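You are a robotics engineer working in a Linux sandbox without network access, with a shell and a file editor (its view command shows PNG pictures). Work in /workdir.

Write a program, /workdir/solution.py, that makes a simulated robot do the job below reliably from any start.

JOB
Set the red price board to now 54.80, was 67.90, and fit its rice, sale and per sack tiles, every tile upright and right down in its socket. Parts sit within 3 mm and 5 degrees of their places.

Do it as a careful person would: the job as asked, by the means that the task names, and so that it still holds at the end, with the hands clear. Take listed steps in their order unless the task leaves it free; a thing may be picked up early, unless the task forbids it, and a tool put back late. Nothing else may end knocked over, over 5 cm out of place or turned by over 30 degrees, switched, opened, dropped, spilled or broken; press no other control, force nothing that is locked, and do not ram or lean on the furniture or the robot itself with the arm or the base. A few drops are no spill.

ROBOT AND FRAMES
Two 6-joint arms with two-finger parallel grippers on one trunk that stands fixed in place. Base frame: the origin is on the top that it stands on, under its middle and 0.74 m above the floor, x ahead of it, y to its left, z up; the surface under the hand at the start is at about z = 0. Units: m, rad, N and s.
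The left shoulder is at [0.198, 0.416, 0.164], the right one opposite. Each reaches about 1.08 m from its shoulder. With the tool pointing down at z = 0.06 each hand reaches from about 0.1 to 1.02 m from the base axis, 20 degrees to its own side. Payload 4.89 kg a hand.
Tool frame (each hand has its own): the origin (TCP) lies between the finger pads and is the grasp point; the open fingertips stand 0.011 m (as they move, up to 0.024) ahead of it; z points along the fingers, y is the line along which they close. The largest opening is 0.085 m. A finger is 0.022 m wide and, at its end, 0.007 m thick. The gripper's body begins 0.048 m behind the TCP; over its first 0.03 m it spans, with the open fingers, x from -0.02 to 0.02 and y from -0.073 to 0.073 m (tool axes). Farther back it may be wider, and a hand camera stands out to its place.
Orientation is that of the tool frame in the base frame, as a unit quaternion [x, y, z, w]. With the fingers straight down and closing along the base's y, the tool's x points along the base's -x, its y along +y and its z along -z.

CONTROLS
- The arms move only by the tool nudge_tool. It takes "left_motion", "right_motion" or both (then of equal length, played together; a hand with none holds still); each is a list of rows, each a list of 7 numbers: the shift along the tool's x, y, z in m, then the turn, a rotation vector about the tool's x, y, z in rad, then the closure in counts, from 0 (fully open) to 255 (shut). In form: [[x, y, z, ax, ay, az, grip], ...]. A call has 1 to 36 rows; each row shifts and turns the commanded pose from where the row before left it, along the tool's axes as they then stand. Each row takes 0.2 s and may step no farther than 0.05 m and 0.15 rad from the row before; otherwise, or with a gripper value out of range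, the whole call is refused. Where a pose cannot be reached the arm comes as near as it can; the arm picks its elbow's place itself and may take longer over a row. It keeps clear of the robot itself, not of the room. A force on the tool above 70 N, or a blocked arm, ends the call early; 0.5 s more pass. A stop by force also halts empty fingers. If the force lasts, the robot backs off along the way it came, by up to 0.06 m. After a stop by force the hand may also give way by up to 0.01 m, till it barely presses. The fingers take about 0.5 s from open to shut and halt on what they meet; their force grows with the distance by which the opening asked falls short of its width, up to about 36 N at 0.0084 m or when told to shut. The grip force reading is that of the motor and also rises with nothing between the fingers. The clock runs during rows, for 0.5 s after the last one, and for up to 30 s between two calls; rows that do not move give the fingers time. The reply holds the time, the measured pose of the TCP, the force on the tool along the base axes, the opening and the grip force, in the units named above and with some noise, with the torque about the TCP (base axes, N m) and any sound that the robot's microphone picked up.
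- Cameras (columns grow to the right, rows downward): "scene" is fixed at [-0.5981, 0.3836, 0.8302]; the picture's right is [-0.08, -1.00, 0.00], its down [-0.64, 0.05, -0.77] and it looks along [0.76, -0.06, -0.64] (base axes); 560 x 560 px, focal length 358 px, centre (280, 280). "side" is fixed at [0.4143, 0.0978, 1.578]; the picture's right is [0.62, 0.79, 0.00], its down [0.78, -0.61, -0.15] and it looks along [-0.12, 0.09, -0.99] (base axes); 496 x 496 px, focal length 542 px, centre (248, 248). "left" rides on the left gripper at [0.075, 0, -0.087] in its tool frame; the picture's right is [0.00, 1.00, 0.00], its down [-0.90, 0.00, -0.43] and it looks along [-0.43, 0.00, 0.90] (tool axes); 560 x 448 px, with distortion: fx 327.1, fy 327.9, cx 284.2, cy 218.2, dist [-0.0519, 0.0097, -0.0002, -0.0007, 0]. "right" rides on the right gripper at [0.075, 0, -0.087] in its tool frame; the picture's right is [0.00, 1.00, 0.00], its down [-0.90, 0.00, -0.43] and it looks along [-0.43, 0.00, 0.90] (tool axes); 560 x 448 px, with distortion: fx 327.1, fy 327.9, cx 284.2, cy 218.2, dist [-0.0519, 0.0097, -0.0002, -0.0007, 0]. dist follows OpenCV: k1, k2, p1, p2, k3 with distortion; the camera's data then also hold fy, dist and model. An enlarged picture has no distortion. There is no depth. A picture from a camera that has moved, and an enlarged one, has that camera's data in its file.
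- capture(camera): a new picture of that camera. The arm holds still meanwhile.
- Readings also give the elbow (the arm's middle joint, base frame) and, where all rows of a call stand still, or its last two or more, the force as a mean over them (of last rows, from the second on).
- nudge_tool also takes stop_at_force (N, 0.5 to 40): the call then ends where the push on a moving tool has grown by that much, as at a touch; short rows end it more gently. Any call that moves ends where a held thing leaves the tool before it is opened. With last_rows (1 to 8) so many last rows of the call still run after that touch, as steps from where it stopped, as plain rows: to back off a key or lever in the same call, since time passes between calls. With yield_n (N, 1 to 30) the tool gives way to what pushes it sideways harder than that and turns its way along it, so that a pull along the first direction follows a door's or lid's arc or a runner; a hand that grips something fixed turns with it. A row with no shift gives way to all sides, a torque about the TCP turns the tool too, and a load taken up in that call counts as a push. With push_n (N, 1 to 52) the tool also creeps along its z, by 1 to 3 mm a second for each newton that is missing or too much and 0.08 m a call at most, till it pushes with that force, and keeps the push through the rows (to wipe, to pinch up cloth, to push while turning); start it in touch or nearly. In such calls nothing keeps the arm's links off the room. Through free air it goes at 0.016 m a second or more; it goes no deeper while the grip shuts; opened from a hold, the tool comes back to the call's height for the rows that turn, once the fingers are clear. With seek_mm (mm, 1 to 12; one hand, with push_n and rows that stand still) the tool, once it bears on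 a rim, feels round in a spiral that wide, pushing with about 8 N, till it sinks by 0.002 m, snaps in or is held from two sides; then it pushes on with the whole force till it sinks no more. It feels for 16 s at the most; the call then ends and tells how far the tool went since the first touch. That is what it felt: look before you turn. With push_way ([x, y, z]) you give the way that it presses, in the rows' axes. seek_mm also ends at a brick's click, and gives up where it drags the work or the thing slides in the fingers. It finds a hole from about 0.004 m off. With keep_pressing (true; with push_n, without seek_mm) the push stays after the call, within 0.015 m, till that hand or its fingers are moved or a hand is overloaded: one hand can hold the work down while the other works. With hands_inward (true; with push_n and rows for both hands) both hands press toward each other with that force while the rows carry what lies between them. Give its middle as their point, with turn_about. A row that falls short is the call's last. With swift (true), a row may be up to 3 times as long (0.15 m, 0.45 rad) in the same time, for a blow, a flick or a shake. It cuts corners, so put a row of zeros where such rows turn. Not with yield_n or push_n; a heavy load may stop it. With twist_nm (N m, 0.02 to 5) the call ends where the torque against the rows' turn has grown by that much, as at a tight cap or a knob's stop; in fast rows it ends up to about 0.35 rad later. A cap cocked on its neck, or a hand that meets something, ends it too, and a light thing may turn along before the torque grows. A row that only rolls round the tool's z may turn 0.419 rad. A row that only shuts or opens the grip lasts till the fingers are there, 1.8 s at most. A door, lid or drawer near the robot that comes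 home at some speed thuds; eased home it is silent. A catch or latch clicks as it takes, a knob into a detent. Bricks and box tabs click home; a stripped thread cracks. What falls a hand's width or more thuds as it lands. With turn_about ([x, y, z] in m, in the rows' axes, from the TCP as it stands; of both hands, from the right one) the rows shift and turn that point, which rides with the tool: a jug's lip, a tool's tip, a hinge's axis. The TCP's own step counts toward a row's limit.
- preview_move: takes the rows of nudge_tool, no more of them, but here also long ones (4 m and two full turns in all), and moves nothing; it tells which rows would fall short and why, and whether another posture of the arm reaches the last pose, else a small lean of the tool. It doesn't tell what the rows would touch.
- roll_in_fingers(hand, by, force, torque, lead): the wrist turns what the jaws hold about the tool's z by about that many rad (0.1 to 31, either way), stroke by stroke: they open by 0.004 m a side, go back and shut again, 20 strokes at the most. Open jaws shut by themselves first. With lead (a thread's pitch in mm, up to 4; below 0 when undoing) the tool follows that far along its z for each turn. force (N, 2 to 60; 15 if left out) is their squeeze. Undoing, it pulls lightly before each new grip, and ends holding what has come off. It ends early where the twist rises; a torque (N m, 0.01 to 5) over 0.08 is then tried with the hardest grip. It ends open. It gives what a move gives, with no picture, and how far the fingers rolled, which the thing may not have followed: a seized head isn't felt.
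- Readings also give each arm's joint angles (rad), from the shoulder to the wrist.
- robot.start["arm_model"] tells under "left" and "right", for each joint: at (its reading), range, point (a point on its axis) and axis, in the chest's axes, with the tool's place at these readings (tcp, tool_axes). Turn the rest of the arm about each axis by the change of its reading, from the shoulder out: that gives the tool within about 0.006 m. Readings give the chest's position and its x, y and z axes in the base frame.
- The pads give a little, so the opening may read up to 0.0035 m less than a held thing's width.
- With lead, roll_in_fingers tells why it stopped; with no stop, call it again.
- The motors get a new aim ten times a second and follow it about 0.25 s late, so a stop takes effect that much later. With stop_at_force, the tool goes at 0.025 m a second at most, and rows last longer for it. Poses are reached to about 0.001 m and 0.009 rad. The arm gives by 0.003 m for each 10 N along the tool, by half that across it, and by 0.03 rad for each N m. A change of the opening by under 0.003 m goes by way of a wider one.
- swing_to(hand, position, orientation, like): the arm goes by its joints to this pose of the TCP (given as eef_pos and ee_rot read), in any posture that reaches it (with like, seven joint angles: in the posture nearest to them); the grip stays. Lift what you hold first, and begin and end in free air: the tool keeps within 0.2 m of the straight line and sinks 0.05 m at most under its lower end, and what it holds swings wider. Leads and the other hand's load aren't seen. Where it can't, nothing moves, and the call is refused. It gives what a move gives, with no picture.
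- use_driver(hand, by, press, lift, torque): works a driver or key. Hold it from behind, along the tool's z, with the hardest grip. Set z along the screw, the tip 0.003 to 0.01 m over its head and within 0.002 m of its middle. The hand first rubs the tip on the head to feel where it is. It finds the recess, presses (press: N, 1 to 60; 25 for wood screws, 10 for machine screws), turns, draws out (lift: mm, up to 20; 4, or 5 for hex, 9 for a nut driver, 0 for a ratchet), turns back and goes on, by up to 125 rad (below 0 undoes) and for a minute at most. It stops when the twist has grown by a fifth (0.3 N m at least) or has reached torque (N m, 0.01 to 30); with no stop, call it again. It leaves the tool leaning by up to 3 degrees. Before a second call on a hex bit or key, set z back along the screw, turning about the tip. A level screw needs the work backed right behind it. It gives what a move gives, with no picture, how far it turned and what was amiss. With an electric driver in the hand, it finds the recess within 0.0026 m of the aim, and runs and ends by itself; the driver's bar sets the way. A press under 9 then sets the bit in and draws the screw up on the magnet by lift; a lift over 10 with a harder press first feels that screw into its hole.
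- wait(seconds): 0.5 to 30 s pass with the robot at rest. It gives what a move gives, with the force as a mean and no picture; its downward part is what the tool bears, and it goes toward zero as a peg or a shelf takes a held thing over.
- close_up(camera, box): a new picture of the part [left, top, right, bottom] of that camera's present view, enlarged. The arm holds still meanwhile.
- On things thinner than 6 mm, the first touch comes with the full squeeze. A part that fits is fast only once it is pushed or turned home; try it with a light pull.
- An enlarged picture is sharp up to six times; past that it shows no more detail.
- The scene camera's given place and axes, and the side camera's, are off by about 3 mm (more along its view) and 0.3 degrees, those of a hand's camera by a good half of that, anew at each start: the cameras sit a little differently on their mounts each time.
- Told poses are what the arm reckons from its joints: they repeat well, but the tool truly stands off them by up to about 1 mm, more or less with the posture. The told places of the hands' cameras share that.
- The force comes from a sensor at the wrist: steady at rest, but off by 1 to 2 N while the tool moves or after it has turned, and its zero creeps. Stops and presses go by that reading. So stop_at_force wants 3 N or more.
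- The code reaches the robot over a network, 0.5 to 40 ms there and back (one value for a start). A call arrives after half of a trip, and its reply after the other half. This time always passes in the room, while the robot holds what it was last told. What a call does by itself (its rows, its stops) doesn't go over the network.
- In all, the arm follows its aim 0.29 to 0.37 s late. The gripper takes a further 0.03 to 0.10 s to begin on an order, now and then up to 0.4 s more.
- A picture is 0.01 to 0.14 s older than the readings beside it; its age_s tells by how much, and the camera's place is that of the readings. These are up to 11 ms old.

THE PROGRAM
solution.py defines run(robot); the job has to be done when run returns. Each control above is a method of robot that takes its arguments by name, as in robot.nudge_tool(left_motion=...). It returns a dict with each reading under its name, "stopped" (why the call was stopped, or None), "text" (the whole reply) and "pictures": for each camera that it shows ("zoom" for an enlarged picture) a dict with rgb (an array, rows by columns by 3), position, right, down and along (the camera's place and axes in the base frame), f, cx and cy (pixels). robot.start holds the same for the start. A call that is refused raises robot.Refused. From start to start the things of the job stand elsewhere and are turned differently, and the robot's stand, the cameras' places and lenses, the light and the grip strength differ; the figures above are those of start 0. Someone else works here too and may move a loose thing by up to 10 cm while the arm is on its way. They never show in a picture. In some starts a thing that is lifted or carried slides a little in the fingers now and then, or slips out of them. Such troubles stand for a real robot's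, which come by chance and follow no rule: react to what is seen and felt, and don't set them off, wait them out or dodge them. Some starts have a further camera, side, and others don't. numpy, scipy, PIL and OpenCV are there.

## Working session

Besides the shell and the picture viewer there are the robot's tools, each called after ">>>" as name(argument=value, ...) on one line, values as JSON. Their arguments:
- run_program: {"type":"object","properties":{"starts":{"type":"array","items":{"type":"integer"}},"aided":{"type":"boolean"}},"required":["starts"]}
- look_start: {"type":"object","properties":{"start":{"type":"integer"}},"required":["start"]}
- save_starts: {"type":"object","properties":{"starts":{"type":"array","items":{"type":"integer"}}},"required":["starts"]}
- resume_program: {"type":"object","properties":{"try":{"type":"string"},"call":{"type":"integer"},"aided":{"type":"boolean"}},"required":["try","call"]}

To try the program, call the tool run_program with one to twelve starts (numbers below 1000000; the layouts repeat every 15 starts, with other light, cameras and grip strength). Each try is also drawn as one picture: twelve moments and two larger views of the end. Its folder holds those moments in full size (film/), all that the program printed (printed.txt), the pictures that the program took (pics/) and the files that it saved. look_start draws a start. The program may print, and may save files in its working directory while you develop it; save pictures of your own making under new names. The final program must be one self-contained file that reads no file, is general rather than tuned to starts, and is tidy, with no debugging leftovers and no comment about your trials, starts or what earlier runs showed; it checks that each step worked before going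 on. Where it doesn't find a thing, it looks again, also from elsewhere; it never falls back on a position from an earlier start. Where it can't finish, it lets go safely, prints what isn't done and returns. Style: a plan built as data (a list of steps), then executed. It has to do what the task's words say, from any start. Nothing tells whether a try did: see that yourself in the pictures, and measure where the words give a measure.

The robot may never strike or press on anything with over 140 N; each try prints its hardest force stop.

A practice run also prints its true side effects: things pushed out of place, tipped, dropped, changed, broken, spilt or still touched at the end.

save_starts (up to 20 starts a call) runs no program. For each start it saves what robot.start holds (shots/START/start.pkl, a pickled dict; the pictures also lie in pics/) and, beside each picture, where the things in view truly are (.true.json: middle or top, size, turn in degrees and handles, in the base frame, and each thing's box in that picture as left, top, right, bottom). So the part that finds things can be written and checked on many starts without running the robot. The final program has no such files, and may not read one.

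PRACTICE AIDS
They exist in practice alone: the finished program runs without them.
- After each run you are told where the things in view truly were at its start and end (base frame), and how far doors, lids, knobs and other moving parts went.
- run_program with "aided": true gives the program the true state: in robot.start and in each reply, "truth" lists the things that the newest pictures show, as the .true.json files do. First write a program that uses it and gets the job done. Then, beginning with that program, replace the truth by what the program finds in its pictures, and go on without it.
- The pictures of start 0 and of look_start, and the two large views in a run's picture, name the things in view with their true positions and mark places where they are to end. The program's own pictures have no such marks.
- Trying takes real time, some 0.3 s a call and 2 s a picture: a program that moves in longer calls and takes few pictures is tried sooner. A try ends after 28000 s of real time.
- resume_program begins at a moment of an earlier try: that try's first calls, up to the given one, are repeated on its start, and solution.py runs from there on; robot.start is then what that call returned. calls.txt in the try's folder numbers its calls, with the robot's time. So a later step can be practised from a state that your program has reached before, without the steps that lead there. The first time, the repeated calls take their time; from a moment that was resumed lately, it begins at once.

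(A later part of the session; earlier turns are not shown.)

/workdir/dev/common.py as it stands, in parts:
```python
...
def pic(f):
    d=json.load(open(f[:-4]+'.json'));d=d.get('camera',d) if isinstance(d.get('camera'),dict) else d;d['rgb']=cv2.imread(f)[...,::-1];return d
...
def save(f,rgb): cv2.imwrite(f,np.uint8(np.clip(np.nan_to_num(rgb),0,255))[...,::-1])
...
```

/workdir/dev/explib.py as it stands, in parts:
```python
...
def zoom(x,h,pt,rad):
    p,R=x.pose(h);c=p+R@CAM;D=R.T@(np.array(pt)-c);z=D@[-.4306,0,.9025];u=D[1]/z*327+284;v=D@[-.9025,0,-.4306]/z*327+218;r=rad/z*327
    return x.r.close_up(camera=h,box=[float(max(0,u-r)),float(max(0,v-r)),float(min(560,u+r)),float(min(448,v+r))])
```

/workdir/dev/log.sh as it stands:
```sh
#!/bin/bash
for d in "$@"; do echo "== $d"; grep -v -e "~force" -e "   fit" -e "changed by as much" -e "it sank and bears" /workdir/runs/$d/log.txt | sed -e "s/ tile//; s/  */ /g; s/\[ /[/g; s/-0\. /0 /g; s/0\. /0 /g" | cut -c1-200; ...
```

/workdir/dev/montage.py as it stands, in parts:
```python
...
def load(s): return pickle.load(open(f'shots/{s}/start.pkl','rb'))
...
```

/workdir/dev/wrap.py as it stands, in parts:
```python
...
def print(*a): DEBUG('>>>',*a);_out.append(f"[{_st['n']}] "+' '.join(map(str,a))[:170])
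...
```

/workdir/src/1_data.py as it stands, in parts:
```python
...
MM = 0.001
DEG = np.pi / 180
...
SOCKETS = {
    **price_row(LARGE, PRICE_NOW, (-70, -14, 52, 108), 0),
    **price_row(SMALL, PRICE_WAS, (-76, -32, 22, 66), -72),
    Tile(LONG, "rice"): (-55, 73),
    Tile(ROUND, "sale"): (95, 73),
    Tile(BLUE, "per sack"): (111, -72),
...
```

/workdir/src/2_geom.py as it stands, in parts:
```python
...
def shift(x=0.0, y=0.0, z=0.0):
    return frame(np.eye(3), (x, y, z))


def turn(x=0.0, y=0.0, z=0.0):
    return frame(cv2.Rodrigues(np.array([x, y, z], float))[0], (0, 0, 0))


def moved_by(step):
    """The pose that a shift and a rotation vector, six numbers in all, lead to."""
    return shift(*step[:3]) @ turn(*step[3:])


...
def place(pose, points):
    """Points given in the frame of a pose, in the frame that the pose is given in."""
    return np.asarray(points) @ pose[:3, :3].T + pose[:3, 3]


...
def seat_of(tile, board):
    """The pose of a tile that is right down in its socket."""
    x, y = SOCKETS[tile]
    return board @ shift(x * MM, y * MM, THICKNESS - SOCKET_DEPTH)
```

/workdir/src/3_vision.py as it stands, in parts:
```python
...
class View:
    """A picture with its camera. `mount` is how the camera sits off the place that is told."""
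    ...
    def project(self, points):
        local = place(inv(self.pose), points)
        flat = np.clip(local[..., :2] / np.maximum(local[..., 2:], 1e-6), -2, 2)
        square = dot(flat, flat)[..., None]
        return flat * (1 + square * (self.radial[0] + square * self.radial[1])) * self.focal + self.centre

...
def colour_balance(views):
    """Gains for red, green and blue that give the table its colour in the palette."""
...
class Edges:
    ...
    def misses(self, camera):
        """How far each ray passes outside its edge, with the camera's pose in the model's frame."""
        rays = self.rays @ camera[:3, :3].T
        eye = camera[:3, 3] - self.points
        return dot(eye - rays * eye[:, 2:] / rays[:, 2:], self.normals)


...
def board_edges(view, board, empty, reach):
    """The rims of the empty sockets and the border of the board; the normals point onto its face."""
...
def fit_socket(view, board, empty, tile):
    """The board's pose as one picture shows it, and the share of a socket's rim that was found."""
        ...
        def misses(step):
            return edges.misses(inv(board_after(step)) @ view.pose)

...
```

```bash
cd /workdir && dev/log.sh 013_start113 | head -150; ls runs/013_start113 runs/013_start113/pics | head -80
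```

```text
== 013_start113
[26 32s] board @[289.4 398.4 58. ]/-90/20 [-0.3 -0.1 -2.1 0.4 2.1 -4.1] 0.88
[26 32s] survey 0.69 15
[26 32s] grip large '5' G(270,20,5) False
[29 41s] examine large '5' @[376.5 675.8 16. ]/-85/0 [-0.6 -0.4 0 0 0 0 ]
[37 52s] socket @[285.6 468.4 67.4]/-90/20 [0.3 0.7 -0.1 0 0 0 ] 1.00
[37 52s] inhand large '5' @[347.4 468.2 125.9]/-90/20 [1. 0 0.1 0.4 0 0.5]
[40 59s] lowered @[286.3 468.1 67.6]/-90/20 [-0.3 0.3 0.2 0.1 0.1 0 ]
[43 62s] released @[286.3 468.1 67.6]/-90/20 [-0.1 -0.3 0.3 0.1 0.4 0 ]
[43 62s] grip large '4' G(270,20,5) False
[46 69s] examine large '4' @[372.9 603.4 16. ]/92/0 [0.8 1.4 0 0 0 0 ]
[54 84s] socket @[286.6 412.1 67.6]/-90/20 [0 -0.4 0 -0.2 -0.2 0 ] 0.95
[54 84s] inhand large '4' @[348.5 412.7 126.9]/-90/20 [1.5 -2.6 0.5 -0.2 0.5 0.3]
[57 91s] lowered @[286.2 412. 67.5]/-90/20 [-0.3 0.2 0.5 0 0 0.1]
[60 94s] released @[286.2 412. 67.5]/-90/20 [-0.4 -0.4 0.6 0 2. -0.1]
[60 94s] grip large '8' G(270,20,5) False
[63 99s] examine large '8' @[40 631.1 16. ]/28/0 [-0.6 2.2 0 0 0 0.1]
[71 112s] socket @[286.5 346. 67.6]/-90/20 [0.1 -0.2 0 -0.1 0 0 ] 1.00
[71 112s] inhand large '8' @[347.9 345.9 126.5]/-90/20 [1.2 -0.5 0.8 -1.4 0.3 0.3]
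[74 119s] lowered @[286.3 345.9 67.5]/-90/20 [-0.2 0.3 0.7 -0.2 0 0.1]
[77 123s] released @[286.3 345.9 67.5]/-90/20 [-0.2 -0.4 0.7 -0.9 -0.2 0 ]
[77 123s] grip large '0' G(180,20,5) False
[81 128s] examine large '0' @[389.1 811.2 16. ]/76/0 [0.9 0.1 0 0 0 0.3]
[89 142s] socket @[286.5 289.9 67.7]/-90/20 [-0.2 -1. -0.1 -0.1 0 -0.2] 0.79
[89 142s] inhand large '0' @[348.5 290.5 126.6]/-90/20 [1. -0.8 -0.2 0.2 0.7 -0.2]
[92 148s] lowered @[285.6 290.2 67.3]/-90/20 [0.2 0.8 5.5 0 0.3 0.2]
[93 166s] sought @[285.6 290.2 67.3]/-90/20 [2.3 6.1 -2.4 0.4 -0.4 2.8]
[97 171s] released @[285.6 290.2 67.3]/-90/20 [2. 5.8 -1.5 0 0.8 2.2]
[97 171s] >>> Trying to fit the large '0': the large '0' tile doesn't sit right down in its socket
[100 175s] search large '0' @[292.7 288.5 73.1]/-88/20
[100 175s] >>> Trying to fit the large '0': there is no way to grip the large '0' tile
[103 178s] search large '0' @[293.1 288.4 73.2]/-88/20
[103 178s] >>> Trying to fit the large '0': there is no way to grip the large '0' tile
[106 181s] search large '0' @[293. 288.4 73.2]/-88/20
[106 181s] >>> Trying to fit the large '0': there is no way to grip the large '0' tile
[109 184s] search large '0' @[293. 288.4 73.2]/-88/20
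[109 184s] >>> Trying to fit the large '0': there is no way to grip the large '0' tile
[112 186s] search large '0' @[293. 288.4 73.2]/-88/20
[112 186s] >>> Trying to fit the large '0': there is no way to grip the large '0' tile
[115 189s] search large '0' @[293.1 288.4 73.2]/-88/20
[115 189s] >>> Trying to fit the large '0': there is no way to grip the large '0' tile
[118 192s] search large '0' @[293.1 288.4 73.2]/-88/20
[118 192s] >>> Trying to fit the large '0': there is no way to grip the large '0' tile
[118 192s] grip small '6' G(270,42,5) False
[121 195s] examine small '6' @[316.2 115.9 16. ]/-108/0 [0.1 -1.3 0 0 0 0.1]
[129 207s] socket @[217.6 474. 42.5]/-90/20 [3.6 3.8 -0.9 0.1 0.6 1.6] 0.68
[129 207s] inhand small '6' @[264.8 474.6 96.3]/-90/20 [1.1 -0.6 0 -0.9 0 0.1]
[132 214s] lowered @[221.5 470.4 43. ]/-88/20 [-0.6 -0.2 -0.4 -0.1 0.2 -0.3]
[135 217s] released @[221.5 470.4 43. ]/-88/20 [-0.7 -0.6 -0.6 -0.6 0 -0.3]
[135 217s] grip small '7' G(270,48,5) False
[139 221s] examine small '7' @[87.9 312.7 16. ]/-129/0 [-0.2 1.2 0 0 0 0.1]
[140 221s] >>> Trying to fit the small '7': there is no room for this grip on the small '7' tile
[140 221s] grip small '7' G(270,48,3) False
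[143 223s] examine small '7' @[89. 312.1 16. ]/-129/0 [0.1 -0.3 0 0 0 0 ]
[144 223s] >>> Trying to fit the small '7': there is no room for this grip on the small '7' tile
[144 223s] grip small '7' G(270,48,5) False
[147 225s] examine small '7' @[88.7 312.2 16. ]/-129/0 [0 -0.1 0 0 0 0 ]
[148 225s] >>> Trying to fit the small '7': there is no room for this grip on the small '7' tile
[148 225s] grip small '7' G(270,54,5) True
[151 227s] examine small '7' @[88.6 312.3 16. ]/-129/0 [-0.2 -0.1 0 0 0 0 ]
[152 227s] >>> Trying to fit the small '7': there is no room for this grip on the small '7' tile
[152 227s] grip small '7' G(270,54,3) True
[155 229s] examine small '7' @[88.7 312.5 16. ]/-129/0 [0 0.1 0 0 0 0 ]
[156 229s] >>> Trying to fit the small '7': there is no room for this grip on the small '7' tile
[156 229s] grip small '7' G(90,-42,5) True
[159 236s] examine small '7' @[88.7 312.5 16. ]/-129/0 [-1. -1.1 0 0 0 0.1]
[159 236s] >>> Trying to fit the small '7': there is no room for this grip on the small '7' tile
[159 236s] grip small '7' G(270,46,5) True
[162 244s] examine small '7' @[88.5 313.9 16. ]/-129/0 [0.9 1. 0 0 0 -0.1]
[163 244s] >>> Trying to fit the small '7': there is no room for this grip on the small '7' tile
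[163 244s] grip small '7' G(90,-42,3) True
[166 251s] examine small '7' @[88.7 312.6 16. ]/-129/0 [-0.6 -1.6 0 0 0 0 ]
[166 251s] >>> Trying to fit the small '7': there is no room for this grip on the small '7' tile
[166 251s] grip small '9' G(0,15,5) True
[169 257s] examine small '9' @[84.8 156.9 16. ]/179/0 [0 -0.5 0 0 0 0 ]
[178 273s] laid @[132.5 207.5 16. ]/180/0 [-0.1 -0.3 -0.3 -0.1 0.1 -0.1]
[180 277s] grip small '9' G(270,48,5) False
[184 282s] examine small '9' @[132.5 207.5 16. ]/180/0 [0.8 1.4 0 0 0 -0.1]
[192 294s] socket @[224.4 372.5 43.2]/-88/20 [0 -0.9 -0.2 0.2 0.2 -0.1] 0.40
[192 294s] inhand small '9' @[272. 374.1 96.3]/-89/20 [1.4 -2. -0.4 -0.8 0.2 0.1]
[195 301s] lowered @[223.6 372.5 42.7]/-88/20 [0.5 0.2 0.4 0 0 -0.1]
[198 304s] released @[223.6 372.5 42.7]/-88/20 [0.1 -0.2 -0.2 -2.6 1.2 -0.2]
[198 304s] grip small '0' G(270,42,5) False
[201 310s] examine small '0' @[246.1 117.7 16. ]/110/0 [2.2 1.9 0 0 0 0.1]
[209 324s] socket @[224.9 328.5 42.7]/-88/20 [0 -0.4 0.3 0 0 0 ] 0.68
[209 324s] inhand small '0' @[271.3 329.4 95.4]/-88/20 [1. -2.1 1. -0.3 0 -0.1]
[212 330s] lowered @[224.4 328.5 42.8]/-88/20 [-0.1 0.4 0.5 -0.4 -0.3 -0.3]
[215 334s] released @[224.4 328.5 42.8]/-88/20 [0 -0.3 0.3 -0.1 0.4 -0.1]
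[215 334s] grip long 'rice' G(0,10,5) False
[218 338s] examine long 'rice' @[462.2 669.9 16. ]/-78/0 [-1.3 -0.9 0 0 0 0 ]
[226 349s] socket @[357.1 453.3 92.5]/-88/20 [0.2 0.3 0.5 0 -0.1 0.2] 0.69
[226 349s] inhand long 'rice' @[398.1 454.4 143.5]/-89/20 [0 0 -1.6 -0.2 1. 0.2]
[229 356s] lowered @[357.2 453.1 93.1]/-88/20 [-0.5 0.3 -0.9 -0.1 0.4 0 ]
[232 360s] released @[357.2 453.1 93.1]/-88/20 [-0.3 -0.2 -0.8 0 0.5 -0.1]
[232 360s] grip round 'sale' G(150,20,5) False
[235 363s] examine round 'sale' @[455.4 199.6 16. ]/121/0 [0.9 1.2 0 0 0 0.1]
[243 378s] socket @[361.9 303.1 93.3]/-88/20 [0.3 1.1 -0.2 0 -0.1 -0.3] 0.07
[243 378s] >>> Trying to fit the round 'sale': the socket of the round 'sale' tile can't be made out
[247 388s] laid @[492.5 297.5 16. ]/0/0 [-0.1 -0.2 0.7 0.1 0.1 -0.3]
[273 419s] board @[293.6 396.5 58. ]/-88/20 [-0.8 -0.1 -2.2 1. 4.2 -6.4] 0.73
[273 419s] survey 0.69 15
[273 419s] grip round 'sale' G(150,20,5) False
[276 430s] examine round 'sale' @[494. 296.3 16. ]/-0/0 [-1.8 -0.6 0 0 0 0 ]
[284 442s] socket @[361.8 303.7 92.4]/-88/20 [1.2 0.9 0 0 -0.1 -0.1] 0.07
[284 442s] >>> Trying to fit the round 'sale': the socket of the round 'sale' tile can't be made out
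[288 452s] laid @[492.5 297.5 16. ]/0/0 [-0.8 0.1 -0.2 0.1 0.1 -0.1]
[314 487s] board @[293.8 396.3 58. ]/-89/20 [0.1 -0.3 -2.1 0.6 0.1 1.2] 0.74
[314 487s] survey 0.69 15
[314 487s] grip round 'sale' G(150,20,5) False
[317 498s] examine round 'sale' @[490.9 296. 16. ]/-1/0 [0.5 0.2 0 0 0 0 ]
[325 510s] socket @[361.2 302.9 92.4]/-89/20 [-0.2 -1.4 0.2 0 0 -0.1] 0.38
[325 510s] inhand round 'sale' @[409.1 303.9 146.1]/-89/20 [0.7 -0.9 0.7 -0.1 -0.4 -0.2]
[328 517s] lowered @[359.8 303. 92.1]/-89/20 [0.2 0.1 0.9 0 -0.3 0.1]
[331 520s] released @[359.8 303. 92.1]/-89/20 [0.2 -0.1 0.7 0.1 -0.4 -0.1]
[331 520s] grip blue 'per sack' G(180,28,5) False
[334 524s] examine blue 'per sack' @[385.6 63. 16. ]/-30/0 [0.2 0.8 0 0 0 -0.2]
[342 536s] socket @[223.9 283.9 42.6]/-89/20 [-0.1 0.3 0 0 0 -0.1] 0.75
[342 536s] inhand blue 'per sack' @[259.3 285. 91.9]/-89/20 [0.8 -0.9 0 0.1 -2.1 0.1]
[345 542s] lowered @[224.2 284. 42.7]/-89/20 [0.5 0 0.1 -0.2 0 0.2]
[348 546s] released @[224.2 284. 42.7]/-89/20 [0.3 -0.3 -1.1 -0.7 -1.1 0.5]
[357 560s] board @[293.7 396.2 58. ]/-88/20 [-0.1 0 -2. 1.4 1.2 -4. ] 0.70
[357 560s] inspect large '5' @[288.2 466.1 67.4]/-88/20 [2.2 0.5 3. 0 0 -0.3] [0.8 0.9 3. 0 0 -0.4] [-1. 0.2 3. 0 0 -0.1]
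[357 560s] inspect large '4' @[289.9 410.1 67.4]/-88/20 [1.7 0.5 3. 0 0 -0.2] [0.3 0.9 3. 0 0 -0.1] [-1.3 0.1 3. 0 0 -0.2]
[357 560s] inspect large '8' @[291.8 344.1 67.4]/-88/20 [0.9 0.4 3. 0 0 -0.1] [-0.4 0.7 3. 0 0 0.1] [-2. 0 3. 0 0 0.1]
[357 560s] inspect large '0' @[293.4 288.2 67.4]/-88/20 [0.2 0.6 3. 0 0 0.5] [-1. 0.9 3. 0 0 0.8] [-2.3 0.2 3. 0 0 0.7]
[357 560s] inspect small '6' @[220.4 470.1 42.8]/-88/20 [1.7 1.2 3. 0 0 -1.1] [0.3 1.6 3. 0 0 -0.9] [-1.3 0.7 3. 0 0 -0.6]
[357 560s] inspect small '7' @[221.7 426.1 42.8]/-88/20
[357 560s] inspect small '9' @[223.3 372.1 42.8]/-88/20 [0.6 1.1 3. 0 0 -0.5] [-2.1 0.6 3. 0 0 -0.3]
[357 560s] inspect small '0' @[224.6 328.1 42.8]/-88/20 [0.9 1. 3. 0 0 -0.2] [-0.3 1.4 3. 0 0 -0.2] [-1.6 5.2 3. 0 0 179.9]
[357 560s] inspect long 'rice' @[357.2 453.1 92.4]/-88/20 [2.4 0 3. 0 0 -0.1] [0.9 0.3 3. 0 0 -0.1] [-0.8 -0.3 3. 0 0 0 ]
[357 560s] inspect round 'sale' @[361.6 303.2 92.4]/-88/20 [0.8 -0.3 3. 0 0 -0.2] [-0.2 0 3. 0 0 -0.2] [-1.7 -0.5 3. 0 0 -0.2]
[357 560s] inspect blue 'per sack' @[225.9 283.2 42.8]/-88/20 [0.2 0.9 3. 0 0 0.2] [-0.8 1.3 3. 0 0 0.2]
[357 560s] >>> Trying to see that the board reads right: not in place: large '5', large '4' tile, large '8' tile, large '0' tile, small '6' tile, small '7' tile, small '9' tile, small '0' tile, long '
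[359 566s] >>> Not done: fit the large '0'
[359 566s] >>> Not done: fit the small '7'
[359 566s] >>> Not done: see that the board reads right
runs/013_start113:
calls.pkl
calls.txt
film
film.png
log.txt
pics
printed.txt
solution.py

runs/013_start113/pics:
000_left.json
000_left.png
000_right.json
000_right.png
000_scene.json
000_scene.png
000_side.json
000_side.png
006_left.json
006_left.png
009_left.json
009_left.png
013_left.json
013_left.png
016_left.json
016_left.png
020_left.json
020_left.png
023_zoom.json
023_zoom.png
027_zoom.json
027_zoom.png
030_zoom.json
030_zoom.png
034_zoom.json
034_zoom.png
044_zoom.json
044_zoom.png
052_zoom.json
052_zoom.png
056_zoom.json
056_zoom.png
066_zoom.json
066_zoom.png
073_zoom.json
073_zoom.png
077_zoom.json
077_zoom.png
087_zoom.json
087_zoom.png
094_zoom.json
094_zoom.png
099_zoom.json
099_zoom.png
109_zoom.json
109_zoom.png
118_zoom.json
118_zoom.png
122_left.json
122_left.png
125_left.json
125_left.png
128_left.json
128_left.png
131_left.json
131_left.png
135_left.json
135_left.png
138_left.json
138_left.png
141_left.json
141_left.png
145_zoom.json
145_zoom.png
154_zoom.json
154_zoom.png
160_zoom.json
160_zoom.png
165_zoom.json
```

```bash
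cd /workdir && cat dev/common.py dev/why.py dev/tp1.py dev/tp4.py dev/t3.py dev/mont.py; ls dev runs
```

```text
import pickle,time,glob,sys,json,os
exec(''.join(open(f).read() for f in sorted(glob.glob('/workdir/src/*.py'))))
np.set_printoptions(linewidth=200,suppress=True,precision=2)
L=pickle.load(open('/workdir/dev/layouts.pkl','rb'));I=np.eye(4);one=np.ones(3)
W='zero one two three four five six seven eight nine'.split()
def tile_of(n):
    w=n.split()
    if w[0] in('large','small'): return Tile(LARGE if w[0]=='large' else SMALL,str(W.index(w[1])))
    return {'rice':Tile(LONG,'rice'),'per':Tile(BLUE,'per sack'),'round':Tile(ROUND,'sale')}[w[0]]
def dyof(k): return 0.1 if k%15 in (2,3,4,5,7,9,14) else 0
def truth(k):
    dy=dyof(k);T={n:(t['centre'],t['yaw']) for n,t in L[k%15].items() if 'tile' in n}
    for n,c,y in (('large three tile',[.21,.78+dy],-100),('large six tile',[.21,.695+dy],-102),('small one tile',[.275,.2+dy],-98),('small two tile',[.275,.055+dy],-65)): T[n]=(c,y)
    return {tile_of(n):shift(*c[:2],THICKNESS)@turn(z=y*DEG) for n,(c,y) in T.items()}
def pic(f):
    d=json.load(open(f[:-4]+'.json'));d=d.get('camera',d) if isinstance(d.get('camera'),dict) else d;d['rgb']=cv2.imread(f)[...,::-1];return d
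def err(a,b): return step_between(a,b)*np.repeat([1e3,1/DEG],3)
def save(f,rgb): cv2.imwrite(f,np.uint8(np.clip(np.nan_to_num(rgb),0,255))[...,::-1])
def DEBUG(*a): pass
names=sum([[n]*c for n,c in (('w1',6),('w2',5),('w3',4),('gb',4),('kn',5),('f1',4),('f2',4),('box',1),('cam',1),('fo',12))],[])
def why(pose,gap,lim=.04):
    a=Postures(pose[None],np.array([gap]));q=a.angles[0];h=-q[0];side=np.array([np.sin(h),-np.cos(h),0]);elbow=a.balls[0,-12]
    caps=dict(zip('foot base mf mb mast right'.split(),FIXTURES));caps.update(sh=(SHOULDER+.038*side,SHOULDER+.156*side,.067),up=(SHOULDER+.138*side,elbow+.138*side,.056),el=(elbow+.027*side,elbow+.157*side,.065))
    o=[]
    for n,(b,e,r) in caps.items():
        d=segment_distance(a.balls[0],b,e)-r-a.radii
        if n in('sh','up','el'): d=d[:-12]
        if d.min()<lim:o.append(f'{n}-{names[d.argmin()]}:{d.min()*1e3:.0f}')
    o+=[f'q{i+1}={q[i]:.2f}' for i in range(6) if not JOINTS_LOW[i]<q[i]<JOINTS_HIGH[i]]
    return ','.join(o) or ('ok' if a.spare[0]>0 else 'off'),q.round(2)
def desc(g):
    R=g.hold[:3,:3];return round(np.degrees(np.arctan2(R[0,1],-R[1,1]))%360),round(np.degrees(np.arctan2(R[2,0],-R[2,2])))
exec(open('/workdir/dev/common.py').read());exec(open('/workdir/dev/why.py').read())
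def make(k):
    room=Room();room.board=board_at(0.289,0.4+dyof(k),-90*DEG);room.tiles=dict(truth(k))
    x,y=room.cells[...,0],room.cells[...,1];dy=dyof(k)
    room.bare=(x>-.1)&(x<.68)&(y>-.15)&(y<.88+dy)&(room.distance(room.cells+.008*UP)>.005)&(np.hypot(x-.06,y-.42)>.1)&(np.hypot(x,y)>.08)&~((y<0+dy)&(x>.2)&(x<.5))
    room.far_edge=.69
    return room
exec(open('/workdir/dev/tp1.py').read())
def go(room,a,b,gap,load=None):
    p=next(routes(room,a,b,gap,load),None)
    return None if p is None else len(resampled(p,.045,.13))
def play(room,tag):
    job=Job.__new__(Job);job.room=room;job.failed_grips=[];t0=time.time();out=[]
    at=viewpoints(room,room.board[:3,3],.33,*BOARD_VIEWS[-1])[0]
    for t in SOCKETS:
        s=t.mark+':'
        try:
            for _ in range(3):
                p=room.tiles[t];g,so=job.choose_grip(t,p);back=way_out(p@g.hold)[1];a=go(room,at,back,g.opening);room.lose(t,p)
                load=place(inv(g.hold),tile_points(t.kind));to=beside_socket(t,room.board)@g.hold if so is None else way_out(so@g.hold)[1]
                b=go(room,back,to,g.width,load);s+=f'{desc(g)[0]}/{g.lean}'+(f' NOROUTE{a,b}' if not(a and b) else f' long{a,b}' if max(a,b)>60 else '')+('>' if so is not None else '');at=to
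                if so is None: break
                room.note(t,so)
            at=seat_of(t,room.board)@shift(z=HOVER)@g.hold
        except Setback as e: s+=f'FAIL{p[:2,3].round(3).tolist()}{yaw_of(p)/DEG:.0f}'
        room.note(t,seat_of(t,room.board));out.append(s)
    print(tag,round(time.time()-t0),' '.join(out),flush=True)
if __name__=='__main__':
    for k in range(15): play(make(k),k)
exec(open('/workdir/dev/common.py').read());exec(open('/workdir/dev/why.py').read())
import re
for run in sys.argv[1:]:
  c=pickle.load(open(f'runs/{run}/calls.pkl','rb'))
  for i,(n,k,r) in enumerate(c):
    if 'left_eef_pos' in r: pose=measured_pose(r,'left');gap=r['left_finger_gap']
    if n=='preview_move' and 'fall short' in r['text']:
        p=pose;row=int(re.search(r'\(row (\d+)',r['text'])[1])
        for x in k['left_motion'][:row]: p=p@moved_by(x[:6])
        print(run,i+1,row,len(k['left_motion']),p[:3,3].round(3),p[:3,2],p[:3,0],why(p,gap),re.search(r': ([^:;]*; short by .*? rad)',r['text'])[1])
import sys,cv2,numpy as np
# usage: mont.py out cols width files...
out,cols,w=sys.argv[1],int(sys.argv[2]),int(sys.argv[3])
ims=[cv2.imread(f) for f in sys.argv[4:]]
ims=[cv2.resize(x,(w,int(w*x.shape[0]/x.shape[1])),interpolation=cv2.INTER_CUBIC if w>x.shape[1] else cv2.INTER_AREA) for x in ims]
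h=max(x.shape[0] for x in ims)
ims=[cv2.copyMakeBorder(x,0,h-x.shape[0],0,0,0) for x in ims]
while len(ims)%cols: ims.append(ims[0]*0)
cv2.imwrite(out,np.vstack([np.hstack(ims[i:i+cols]) for i in range(0,len(ims),cols)]))
dev:
__pycache__
ba.py
build.sh
common.py
e1.py
e2.py
e3.py
e4.py
e5.py
ed.py
explib.py
faces.pkl
fitcol.py
fitcol2.py
glyphs.py
kin.py
layouts.pkl
layouts.py
log.sh
mont.py
montage.py
prints.txt
rect.pkl
src_before_print
t1.py
t10.py
t11.py
t12.py
t13.py
t14.py
t2.py
t3.py
t4.py
t5.py
t6.py
t7.py
t8.py
t9.py
tp1.py
tp2.py
tp3.py
tp4.py
tp5.py
tri.py
tv1.py
tv2.py
tv3.py
why.py
wrap.py
x1.py
x2.py

runs:
002_start10
003_start10
004_start10
004_start3
005_start11
006_start11
007_start2
008_start22
008_start36
008_start49
008_start8
009_start1
010_start1
011_start1
012_start8
013_start106
013_start111
013_start112
013_start113
```

```bash
cd /workdir && cat dev/t5.py; grep -n "close_up" runs/013_start113/calls.txt | sed -n 1,80p | cut -c1-100 | head -5; ls runs/013_start113/pics | grep png | tr '\n' ' '
```

```text
exec(open('/workdir/dev/common.py').read())
import re
def face6(view, face, cell, pose, doubt, blur=5):
    border=14
    for it in range(2):
        shape=tuple(np.array(face.shape)+2*border)
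        grey=np.nan_to_num(view.flattened(pose,shape,cell)[...,1])
        match,warp=cv2.findTransformECC(face,grey,np.float32([[1,0,border],[0,1,border],[0,0,1]]),cv2.MOTION_HOMOGRAPHY,(3,60,1e-6),None,blur)
        px=lattice(np.linspace(.15,.85,3)*face.shape[1],np.linspace(.15,.85,3)*face.shape[0],(1,))
        hit=px@warp.T;hit=hit/hit[:,2:]
        pts=cell_points(px[:,1],px[:,0],face.shape,cell);hits=cell_points(hit[:,1],hit[:,0],shape,cell)
        e=Edges(np.tile(place(inv(view.pose)@pose,hits),(2,1)),np.tile(pts,(2,1)),np.repeat(np.eye(3)[:2],9,axis=0))
        pose=pose@moved_by(robust_fit(lambda s:e.misses(inv(pose@moved_by(s))@view.pose),np.zeros(6),doubt,0.02*MM))
    return pose,match
def inner(tile,cell):
    ink=face_picture(tile,cell)[0]
    rim=np.int32(np.array(ink.shape)*(0.27,0.13)) if tile.kind.is_round else (int(2*MM/cell),)*2
    return ink[rim[0]:-rim[0],rim[1]:-rim[1]].copy()
def items(run):
    calls=pickle.load(open(f'runs/{run}/calls.pkl','rb'))
    idx=[i+1 for i,c in enumerate(calls) if c[0]=='close_up'];fs=sorted(glob.glob(f'runs/{run}/pics/*zoom.png'))
    fs0=sorted(glob.glob(f'runs/{run}/pics/*left.png'))[1:6];g=colour_balance([View(pic(f),I,one) for f in fs0])
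    mount=I
    for l in open(f'runs/{run}/log.txt'):
        n=int(l[1:].split()[0]);w=l.split()[2]
        if w=='board': mount=moved_by(np.array(l.split('[')[3].split(']')[0].split(),float)*MM)
        if w in('examine','inhand','released'):
            if w!='released': tile=[t for t in SOCKETS if str(t) in l][0]
            m=re.search(r'@\[(.*?)\]/(.*?)/(\d+)',l);p=shift(*np.array(m[1].split(),float)*MM)@turn(z=float(m[2])*DEG)@turn(x=float(m[3])*DEG)
            yield w,tile,View(pic(fs[idx.index(n)]),mount,g),p,fs[idx.index(n)]
if __name__=='__main__':
  for run in sys.argv[1:]:
    own={}
    for w,tile,v,p,f in items(run):
        cell=tile.kind.grain/4
        r=[o for o in read_tiles(v,tile.kind,p,.02,.5) if o.tile==tile]
        if not r: print(w,tile,'none');continue
        a=r[0].pose;ink=inner(tile,cell)
        m6,s=face6(v,ink,cell,a,DOUBT_FREE*3,9)
        if w=='examine':
            own[tile]=np.nan_to_num(v.flattened(a,ink.shape,cell)[...,1]);print(w,tile,'model',err(a,m6).round(1),round(s,2))
        else:
            o6,s2=face6(v,own[tile],cell,a,DOUBT_FREE*3)
            print('   ',w,'model',err(p,m6).round(1),round(s,2),'own',err(p,o6).round(1),round(s2,2))
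20:20 24.2 s close_up
23:23 28.2 s close_up
26:26 31.9 s close_up
29:29 41.4 s close_up
37:37 52.1 s close_up
000_left.png 000_right.png 000_scene.png 000_side.png 006_left.png 009_left.png 013_left.png 016_left.png 020_left.png 023_zoom.png 027_zoom.png 030_zoom.png 034_zoom.png 044_zoom.png 052_zoom.png 056_zoom.png 066_zoom.png 073_zoom.png 077_zoom.png 087_zoom.png 094_zoom.png 099_zoom.png 109_zoom.png 118_zoom.png 122_left.png 125_left.png 128_left.png 131_left.png 135_left.png 138_left.png 141_left.png 145_zoom.png 154_zoom.png 160_zoom.png 165_zoom.png 169_zoom.png 173_zoom.png 177_zoom.png 181_zoom.png 186_zoom.png 189_zoom.png 194_zoom.png 197_zoom.png 214_zoom.png 222_zoom.png 229_zoom.png 232_zoom.png 241_zoom.png 248_zoom.png 251_zoom.png 260_zoom.png 266_zoom.png 269_zoom.png 278_zoom.png 288_left.png 291_left.png 294_left.png 297_left.png 300_left.png 304_zoom.png 307_zoom.png 310_zoom.png 313_zoom.png 322_zoom.png 332_left.png 335_left.png 338_left.png 341_left.png 344_left.png 347_zoom.png 350_zoom.png 354_zoom.png 357_zoom.png 365_zoom.png 372_zoom.png 375_zoom.png 383_zoom.png 390_zoom.png 393_zoom.png 396_zoom.png 399_zoom.png 
```

```bash
cd /workdir && for r in 011_start1 012_start8 013_start106 013_start111 013_start112 013_start113; do dev/log.sh $r | grep -e "==" -e " grip " -e socket -e lowered -e sought -e released | grep -v ">>>" | awk '/ grip /{g=$0; sub(/.*grip /,"",g)} /==/{print} /socket @/{s=$0; sub(/.*\/20 /,"",s)} /lowered/{l=$0; sub(/.*\/20 /,"",l)} /sought/{x=$0; sub(/.*\/20 /,"",x); l=l " SOUGHT " x} /released/{r=$0; sub(/.*\/20 /,"",r); print g, "| S", s, "| L", l, "| R", r}' | sed 's/False//'; done
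```

```text
== 011_start1
== 012_start8
large '5' G(270,20,5)  | S [0.3 0.5 0 -0.1 0 0 ] 1.00 | L [-0.1 0.9 0.3 -0.6 -0.1 -0.1] | R [-0.4 -0.4 0 0 0 -0.2] 0.95
large '4' G(270,20,5)  | S [-1. -0.1 0.8 -0.1 0 0 ] 1.00 | L [0.2 0.4 -0.7 -0.1 0.2 0.1] | R [-0.3 -0.2 0 0 0 -0.4] 0.97
large '0' G(180,20,5)  | S [0.5 -0.8 0.1 -0.1 0 -0.1] 0.78 | L [0.2 0 -1.9 0 0 0.1] | R [-0.8 -0.6 0 0 0 -0.1] 0.98
small '6' G(270,42,5)  | S [-1.2 1.4 -0.1 0 0.1 0.1] 0.94 | L [0.1 0.2 0.6 -0.3 0.1 -0.2] | R [0.1 -0.3 0 0 0 1.1] 0.96
small '9' G(180,54,5)  | S [1.9 -0.5 0 0 -0.1 0.3] 0.38 | L [-0.9 -0.2 -0.2 -0.1 -0.1 0.3] | R [-0.4 -1.1 0 0 0 0.8] 0.94
small '0' G(270,42,5)  | S [-1.8 -0.8 -0.5 0.2 0 -0.2] 0.56 | L [0 0.4 1. -0.1 0.2 0.2] | R [0.1 -0.2 0 0 0 -0.4] 0.98
long 'rice' G(0,0,5)  | S [1.3 0.1 0.6 -0.1 0 -0.1] 0.75 | L [-0.2 -0.1 -0.1 0 0.1 0.3] | R [0.1 -0.2 0 0 0 -0.4] 0.93
round 'sale' G(0,20,5)  | S [-0.2 0 -0.1 0 0 0 ] 0.81 | L [-0.1 0.2 -0.1 -0.1 -0.1 -0.2] | R [0.3 -0.2 0 0 0 -0.2] 0.99
blue 'per sack' G(180,28,5)  | S [-0.3 0.5 -0.2 0 0 0.1] 0.68 | L [0.4 -0.1 -3. 0.2 -0.1 0 ] | R [-0.3 -0.5 0 0 0 0.2] 0.98
== 013_start106
large '5' G(270,20,5)  | S [0.1 0 0.3 -0.1 0 0 ] 1.00 | L [0.2 0 0.5 0.1 0.2 0 ] | R [-0.3 -0.1 0.1 0 0.3 0.1]
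large '4' G(270,28,5)  | S [0 0.4 -0.2 -0.1 0 0 ] 0.95 | L [0.2 -0.3 1.1 -0.4 0.5 0.1] | R [0 -0.4 0.6 -0.7 0.5 0.2]
large '8' G(180,35,5)  | S [0.6 -0.6 0.2 0 -0.1 0 ] 0.68 | L [0.6 0.3 0.8 -0.2 -0.4 -0.2] | R [0.4 -0.4 -0.1 -2. -1.1 0 ]
large '0' G(270,20,5)  | S [-0.7 0.4 -0.1 0 0.1 0.1] 1.00 | L [0.1 0.3 0.8 -0.3 -0.1 0 ] | R [0.2 -0.5 0.3 0 0.3 -0.2]
small '6' G(270,42,5)  | S [-0.1 0.8 -0.4 0.1 -0.1 -0.1] 0.79 | L [0 -0.1 -0.2 -0.2 0 0.2] | R [0 -0.5 -0.5 -0.4 0.2 -0.2]
small '7' G(270,48,5)  | S [0.1 0.1 -0.7 0.1 0 0 ] 0.71 | L [0 0.7 1.3 0.1 0.1 -0.2] | R [0 -0.6 0.3 -0.8 0 -0.1]
small '9' G(270,48,5)  | S [0.5 -0.7 -0.9 0 0.1 0 ] 0.90 | L [-0.2 0.1 1.5 -0.2 0 0.1] | R [-0.2 0 0.5 -2.2 0.7 0 ]
small '0' G(180,42,5)  | S [-0.1 -0.9 0.1 0 0 -0.1] 0.63 | L [0.2 0.2 2. -0.2 0 0.2] SOUGHT [-1.4 0.9 1.8 -0.2 -0.7 0 ] | R [-1.1 0.6 1.1 -0.9 -0.5 0.1]
long 'rice' G(0,10,5)  | S [-1.5 0.7 0.9 -0.1 0 -0.1] 0.66 | L [-0.7 0 -0.1 0 0.3 0.1] | R [-0.7 0.1 -0.3 -0.2 0.4 0 ]
round 'sale' G(180,20,5)  | S [0.9 0.1 0.5 0 -0.1 -0.1] 0.84 | L [0.3 -0.2 0.5 -0.1 -0.2 -0.1] | R [0 -0.2 0.4 -0.3 -0.3 -0.1]
blue 'per sack' G(180,35,5)  | S [0.2 0 -0.7 0 0 0 ] 0.32 | L [0.2 0.8 0.6 -0.1 -0.2 -0.1] | R [0.1 -0.1 -0.3 -2.2 0.2 0 ]
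== 013_start111
large '5' G(270,20,5)  | S [0.1 0.3 0.3 0 0 0 ] 1.00 | L [-0.1 -0.2 0.2 0.2 0 -0.1] | R [-0.1 -0.3 0 0.5 0.6 0 ]
large '4' G(270,28,5)  | S [-0.1 -0.1 -0.2 0 0 0 ] 1.00 | L [-0.5 -0.1 1.3 -0.3 0.2 0 ] | R [-0.1 -0.4 0.6 -1.1 0.6 -0.2]
large '8' G(270,20,5)  | S [0.1 0.1 0.3 -0.2 -0.2 0 ] 1.00 | L [0.2 -0.3 4.8 -0.1 -0.1 0 ] SOUGHT [1.7 4.6 -0.9 0.7 0.3 1.1] | R [1.7 4.7 -1.1 -0.8 0.4 1.2]
large '8' G(270,20,5)  | S [1.8 5.1 -2.1 -0.1 0.4 1.2] 1.00 | L [0.2 0 1.2 -0.4 0.2 0 ] | R [0.3 -0.6 0.8 -0.7 0.2 0 ]
large '0' G(180,20,5)  | S [1.2 -0.9 0.4 -0.1 -0.1 -0.2] 0.83 | L [0.2 0.6 4.9 0.3 0.2 0 ] SOUGHT [-0.3 3.1 0.2 0 -0.1 0.8] | R [0 2.3 -0.4 -0.2 0.5 0.7]
small '6' G(270,35,5)  | S [0 1.6 -0.3 0.1 0.3 0.9] 1.00 | L [-0.3 -0.7 -0.1 -0.3 0.1 0.2] | R [-0.2 -0.7 -0.9 -1.2 -2. 0.2]
small '7' G(270,48,5)  | S [0.4 -0.1 -1.1 0.1 0.1 0 ] 0.72 | L [0.2 -0.3 0.8 -0.2 0.1 0.2] | R [-0.1 -0.6 -0.3 -1.7 0.9 0 ]
small '9' G(270,48,5)  | S [0.1 -0.9 -0.8 0 0.1 -0.1] 0.82 | L [0.3 -0.2 6.3 -0.2 0.2 -0.2] SOUGHT [-0.4 0.3 1.4 -1.4 -0.6 0.1] | R [-0.5 0.4 0.3 -2.5 1.3 0 ]
small '0' G(180,42,5)  | S [1.9 -1.4 0.4 0 0 0 ] 0.63 | L [0.5 0.1 2.7 -0.1 -0.1 -0.4] SOUGHT [-0.8 1. 2.1 -0.2 -0.7 -0.1] | R [-1.1 0.6 1. -0.2 -1. -0.2]
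long 'rice' G(0,10,5)  | S [-3.2 0.8 1.5 0.1 0 -0.1] 0.67 | L [-0.1 0.3 -0.5 0 0.5 -0.1] | R [0 -0.1 -0.3 0.2 0.5 -0.1]
round 'sale' G(150,20,5)  | S [1.7 -0.4 -0.1 0 0 0 ] 0.33 | L [-0.3 0.2 0.7 -0.1 -0.5 -0.2] | R [-0.2 -0.2 0.7 0.1 -0.8 -0.1]
blue 'per sack' G(180,28,5)  | S [0.4 0.3 -0.3 0 0 -0.1] 0.77 | L [0.1 -0.2 0 0.1 0 -0.1] | R [-0.3 -0.1 -0.6 -0.5 -1.3 0 ]
== 013_start112
large '5' G(0,20,5)  | S [-1.4 -1.5 0.4 0 0.1 0.1] 0.80 | L [0.4 0.1 1.2 0.1 -0.2 -0.2] | R [0.2 -0.4 0.6 0.1 -1.2 -0.2]
large '4' G(0,35,5)  | S [-0.2 0.2 -0.8 0.2 0.1 -0.1] 0.76 | L [-0.4 0 1.7 -0.1 0 -0.1] SOUGHT [0.1 -0.4 1.2 0.1 0.9 -0.3] | R [0.5 0.1 1. -2.5 2.6 -0.3]
large '8' G(270,20,5)  | S [0.1 1.8 0.5 -0.3 -0.3 -0.2] 1.00 | L [0.2 -0.1 1.3 -0.2 0.2 -0.2] | R [0.3 -0.4 0.9 -1. 0.1 -0.1]
large '0' G(270,28,5)  | S [0.1 0.5 -0.2 0.1 0.1 0.1] 0.86 | L [0.3 0.1 1.1 0 0.1 -0.2] | R [0.4 -0.4 0.3 -0.1 2.1 -0.3]
small '6' G(270,28,5)  | S [0.6 -1. 0.8 0 -0.1 -0.1] 1.00 | L [-0.1 -0.3 0.2 -0.2 -0.1 0 ] | R [-0.1 -0.4 -0.6 0.1 -0.5 -0.3]
small '7' G(270,35,5)  | S [0.1 0.2 -0.8 0 0 0 ] 0.87 | L [-0.4 0.2 1.4 -0.2 -0.1 0.2] | R [-0.2 -0.4 0.4 0.7 0.5 0 ]
small '0' G(270,48,5)  | S [0.2 0 -0.1 0 0.2 -0.1] 0.43 | L [-0.2 -0.4 0.5 0.1 0 -0.1] | R [-0.3 -0.6 0.2 -0.3 0.3 0 ]
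long 'rice' G(0,0,5)  | S [0 -0.8 0.2 0.1 -0.2 0.1] 0.76 | L [-0.3 0.3 -0.3 0 0.4 0.1] | R [-0.3 -0.4 0 0 0.3 -0.1]
round 'sale' G(0,20,5)  | S [-0.4 -0.5 -0.2 -0.1 0 0 ] 0.83 | L [0.1 -0.2 0.7 0.1 0.1 0 ] | R [-0.2 -0.3 0.6 0.8 0.4 -0.2]
blue 'per sack' G(270,48,5)  | S [-0.1 0.6 -1. 0.1 0.1 0 ] 0.53 | L [0.1 -0.5 0.7 0.1 -0.1 0 ] | R [0.3 -0.3 0.2 0.8 0.2 -0.1]
== 013_start113
large '5' G(270,20,5)  | S [0.3 0.7 -0.1 0 0 0 ] 1.00 | L [-0.3 0.3 0.2 0.1 0.1 0 ] | R [-0.1 -0.3 0.3 0.1 0.4 0 ]
large '4' G(270,20,5)  | S [0 -0.4 0 -0.2 -0.2 0 ] 0.95 | L [-0.3 0.2 0.5 0 0 0.1] | R [-0.4 -0.4 0.6 0 2. -0.1]
large '8' G(270,20,5)  | S [0.1 -0.2 0 -0.1 0 0 ] 1.00 | L [-0.2 0.3 0.7 -0.2 0 0.1] | R [-0.2 -0.4 0.7 -0.9 -0.2 0 ]
large '0' G(180,20,5)  | S [-0.2 -1. -0.1 -0.1 0 -0.2] 0.79 | L [0.2 0.8 5.5 0 0.3 0.2] SOUGHT [2.3 6.1 -2.4 0.4 -0.4 2.8] | R [2. 5.8 -1.5 0 0.8 2.2]
small '6' G(270,42,5)  | S [3.6 3.8 -0.9 0.1 0.6 1.6] 0.68 | L [-0.6 -0.2 -0.4 -0.1 0.2 -0.3] | R [-0.7 -0.6 -0.6 -0.6 0 -0.3]
small '9' G(270,48,5)  | S [0 -0.9 -0.2 0.2 0.2 -0.1] 0.40 | L [0.5 0.2 0.4 0 0 -0.1] | R [0.1 -0.2 -0.2 -2.6 1.2 -0.2]
small '0' G(270,42,5)  | S [0 -0.4 0.3 0 0 0 ] 0.68 | L [-0.1 0.4 0.5 -0.4 -0.3 -0.3] | R [0 -0.3 0.3 -0.1 0.4 -0.1]
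long 'rice' G(0,10,5)  | S [0.2 0.3 0.5 0 -0.1 0.2] 0.69 | L [-0.5 0.3 -0.9 -0.1 0.4 0 ] | R [-0.3 -0.2 -0.8 0 0.5 -0.1]
round 'sale' G(150,20,5)  | S [-0.2 -1.4 0.2 0 0 -0.1] 0.38 | L [0.2 0.1 0.9 0 -0.3 0.1] | R [0.2 -0.1 0.7 0.1 -0.4 -0.1]
blue 'per sack' G(180,28,5)  | S [-0.1 0.3 0 0 0 -0.1] 0.75 | L [0.5 0 0.1 -0.2 0 0.2] | R [0.3 -0.3 -1.1 -0.7 -1.1 0.5]
```

```bash
cd /workdir && cat > dev/t15.py <<'E'
exec(open('/workdir/dev/common.py').read())
import re
def sockets(run):
    calls=pickle.load(open(f'runs/{run}/calls.pkl','rb'))
    idx=[i+1 for i,c in enumerate(calls) if c[0]=='close_up'];fs=sorted(glob.glob(f'runs/{run}/pics/*zoom.png'))
    fs0=sorted(glob.glob(f'runs/{run}/pics/*left.png'))[1:6];g=colour_balance([View(pic(f),I,one) for f in fs0])
    mount=I;seated=[]
    for l in open(f'runs/{run}/log.txt'):
        n=int(l[1:].split()[0]);w=l.split()[2]
        if w=='board': mount=moved_by(np.array(l.split('[')[3].split(']')[0].split(),float)*MM)
        if w=='grip': tile=[t for t in SOCKETS if str(t) in l][0]
        if w=='released': seated.append(tile)
        if w=='socket':
            m=re.search(r'@\[(.*?)\]/(.*?)/(\d+)',l);p=shift(*np.array(m[1].split(),float)*MM)@turn(z=float(m[2])*DEG)@turn(x=float(m[3])*DEG)
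            yield tile,View(pic(fs[idx.index(n)]),mount,g),p@inv(seat_of(tile,I)),[t for t in SOCKETS if t not in seated or t==tile],fs[idx.index(n)],float(l.split()[-1])
def draw(v,b,empty):
    im=np.uint8(np.clip(v.rgb*1.5,0,255)).copy();e=board_edges(v,b,empty,1*MM);ms=e.misses(inv(b)@v.pose)
    for p,m in zip(v.project(place(v.pose,e.rays)),ms): cv2.circle(im,tuple(np.int32(p*16)),24,(0,255,0) if abs(m)<.4*MM else (0,0,255),-1,cv2.LINE_AA,4)
    return im
if __name__=='__main__':
    k=0
    for run in sys.argv[1:]:
        for tile,v,b,empty,f,s in sockets(run):
            if s<.36:
                b2,s2=fit_socket(v,b,empty,tile);print(k,f,tile,s,s2);save(f'view/s{k}.png',draw(v,b2,empty));k+=1
E
python dev/t15.py 013_start113 013_start112 013_start111 013_start106; python dev/mont.py view/a.png 3 560 view/s[0-5].png
```

```text
0 runs/013_start113/pics/278_zoom.png round 'sale' tile 0.07 0.2608695652173913
1 runs/013_start113/pics/322_zoom.png round 'sale' tile 0.07 0.07246376811594203
2 runs/013_start112/pics/346_zoom.png small '0' tile 0.24 0.23529411764705882
3 runs/013_start111/pics/387_zoom.png round 'sale' tile 0.33 0.3333333333333333
4 runs/013_start106/pics/281_zoom.png blue 'per sack' tile 0.32 0.31666666666666665
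```

View /workdir/view/a.png

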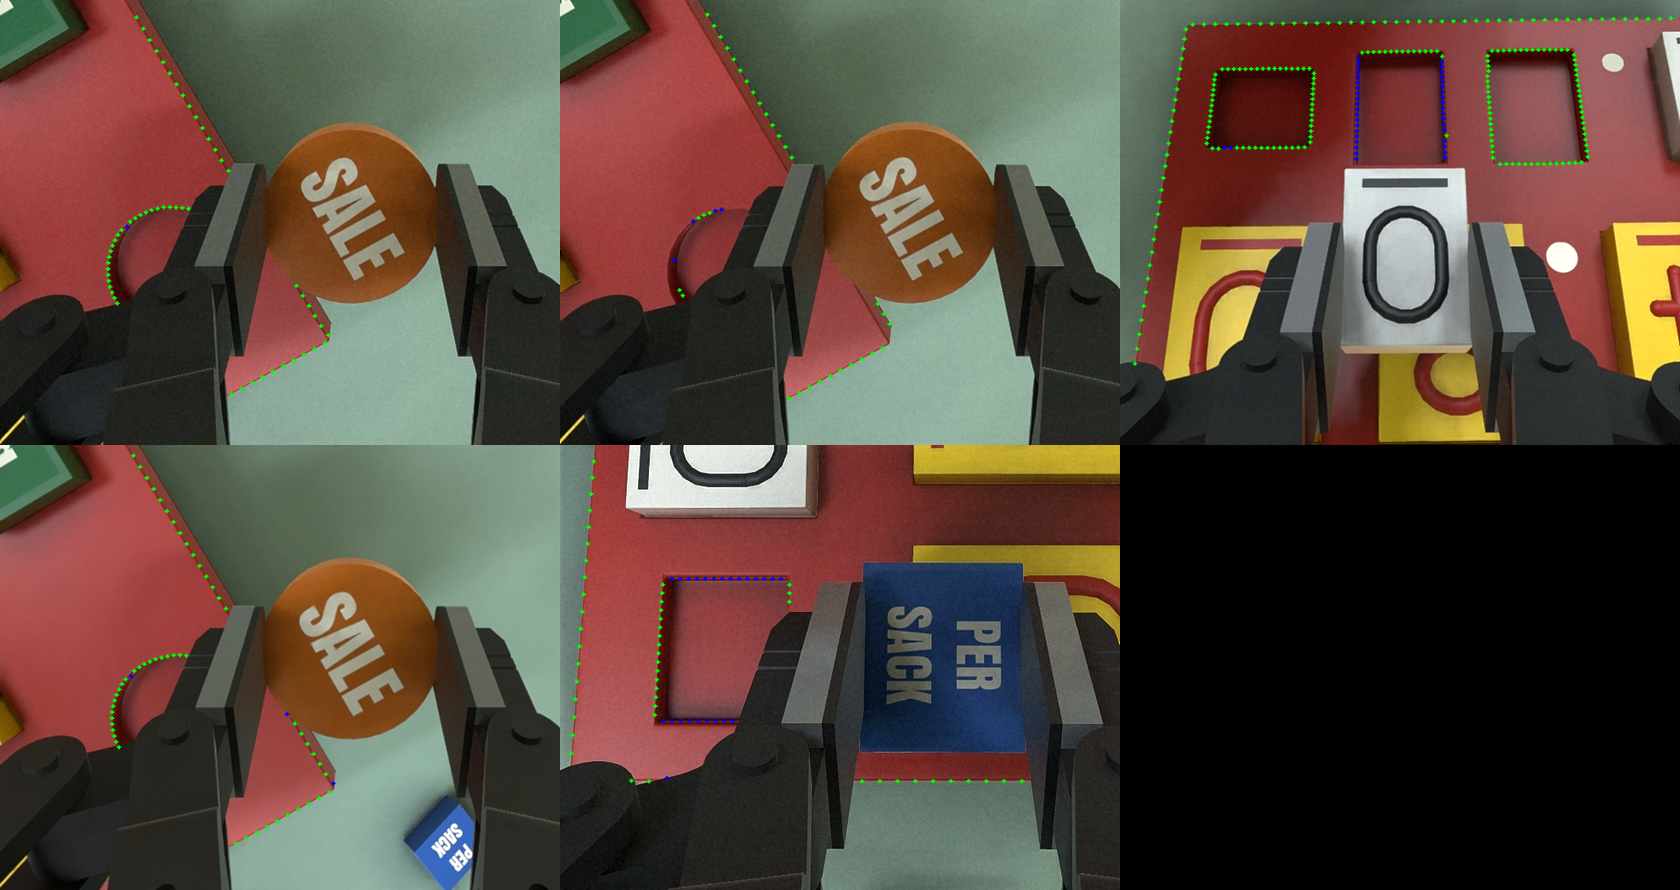

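```bash
cd /workdir && python - <<'E'
import cv2,numpy as np
a=cv2.imread('runs/013_start112/pics/346_zoom.png');b=cv2.imread('runs/013_start106/pics/281_zoom.png');print(a.shape,b.shape)
s=a.shape[1]/560
A=a[int(30*s):int(180*s),int(70*s):int(490*s)];B=b[int(110*s):int(300*s),int(70*s):int(260*s)]
A=cv2.resize(A,(1500,int(1500*A.shape[0]/A.shape[1])),interpolation=cv2.INTER_CUBIC);B=cv2.resize(B,(600,600),interpolation=cv2.INTER_CUBIC)
o=np.vstack([A,cv2.copyMakeBorder(B,0,0,0,900,0)]);cv2.imwrite('view/a.png',np.uint8(np.clip(o*1.8,0,255)))
E
```

```text
(445, 560, 3) (445, 560, 3)
```

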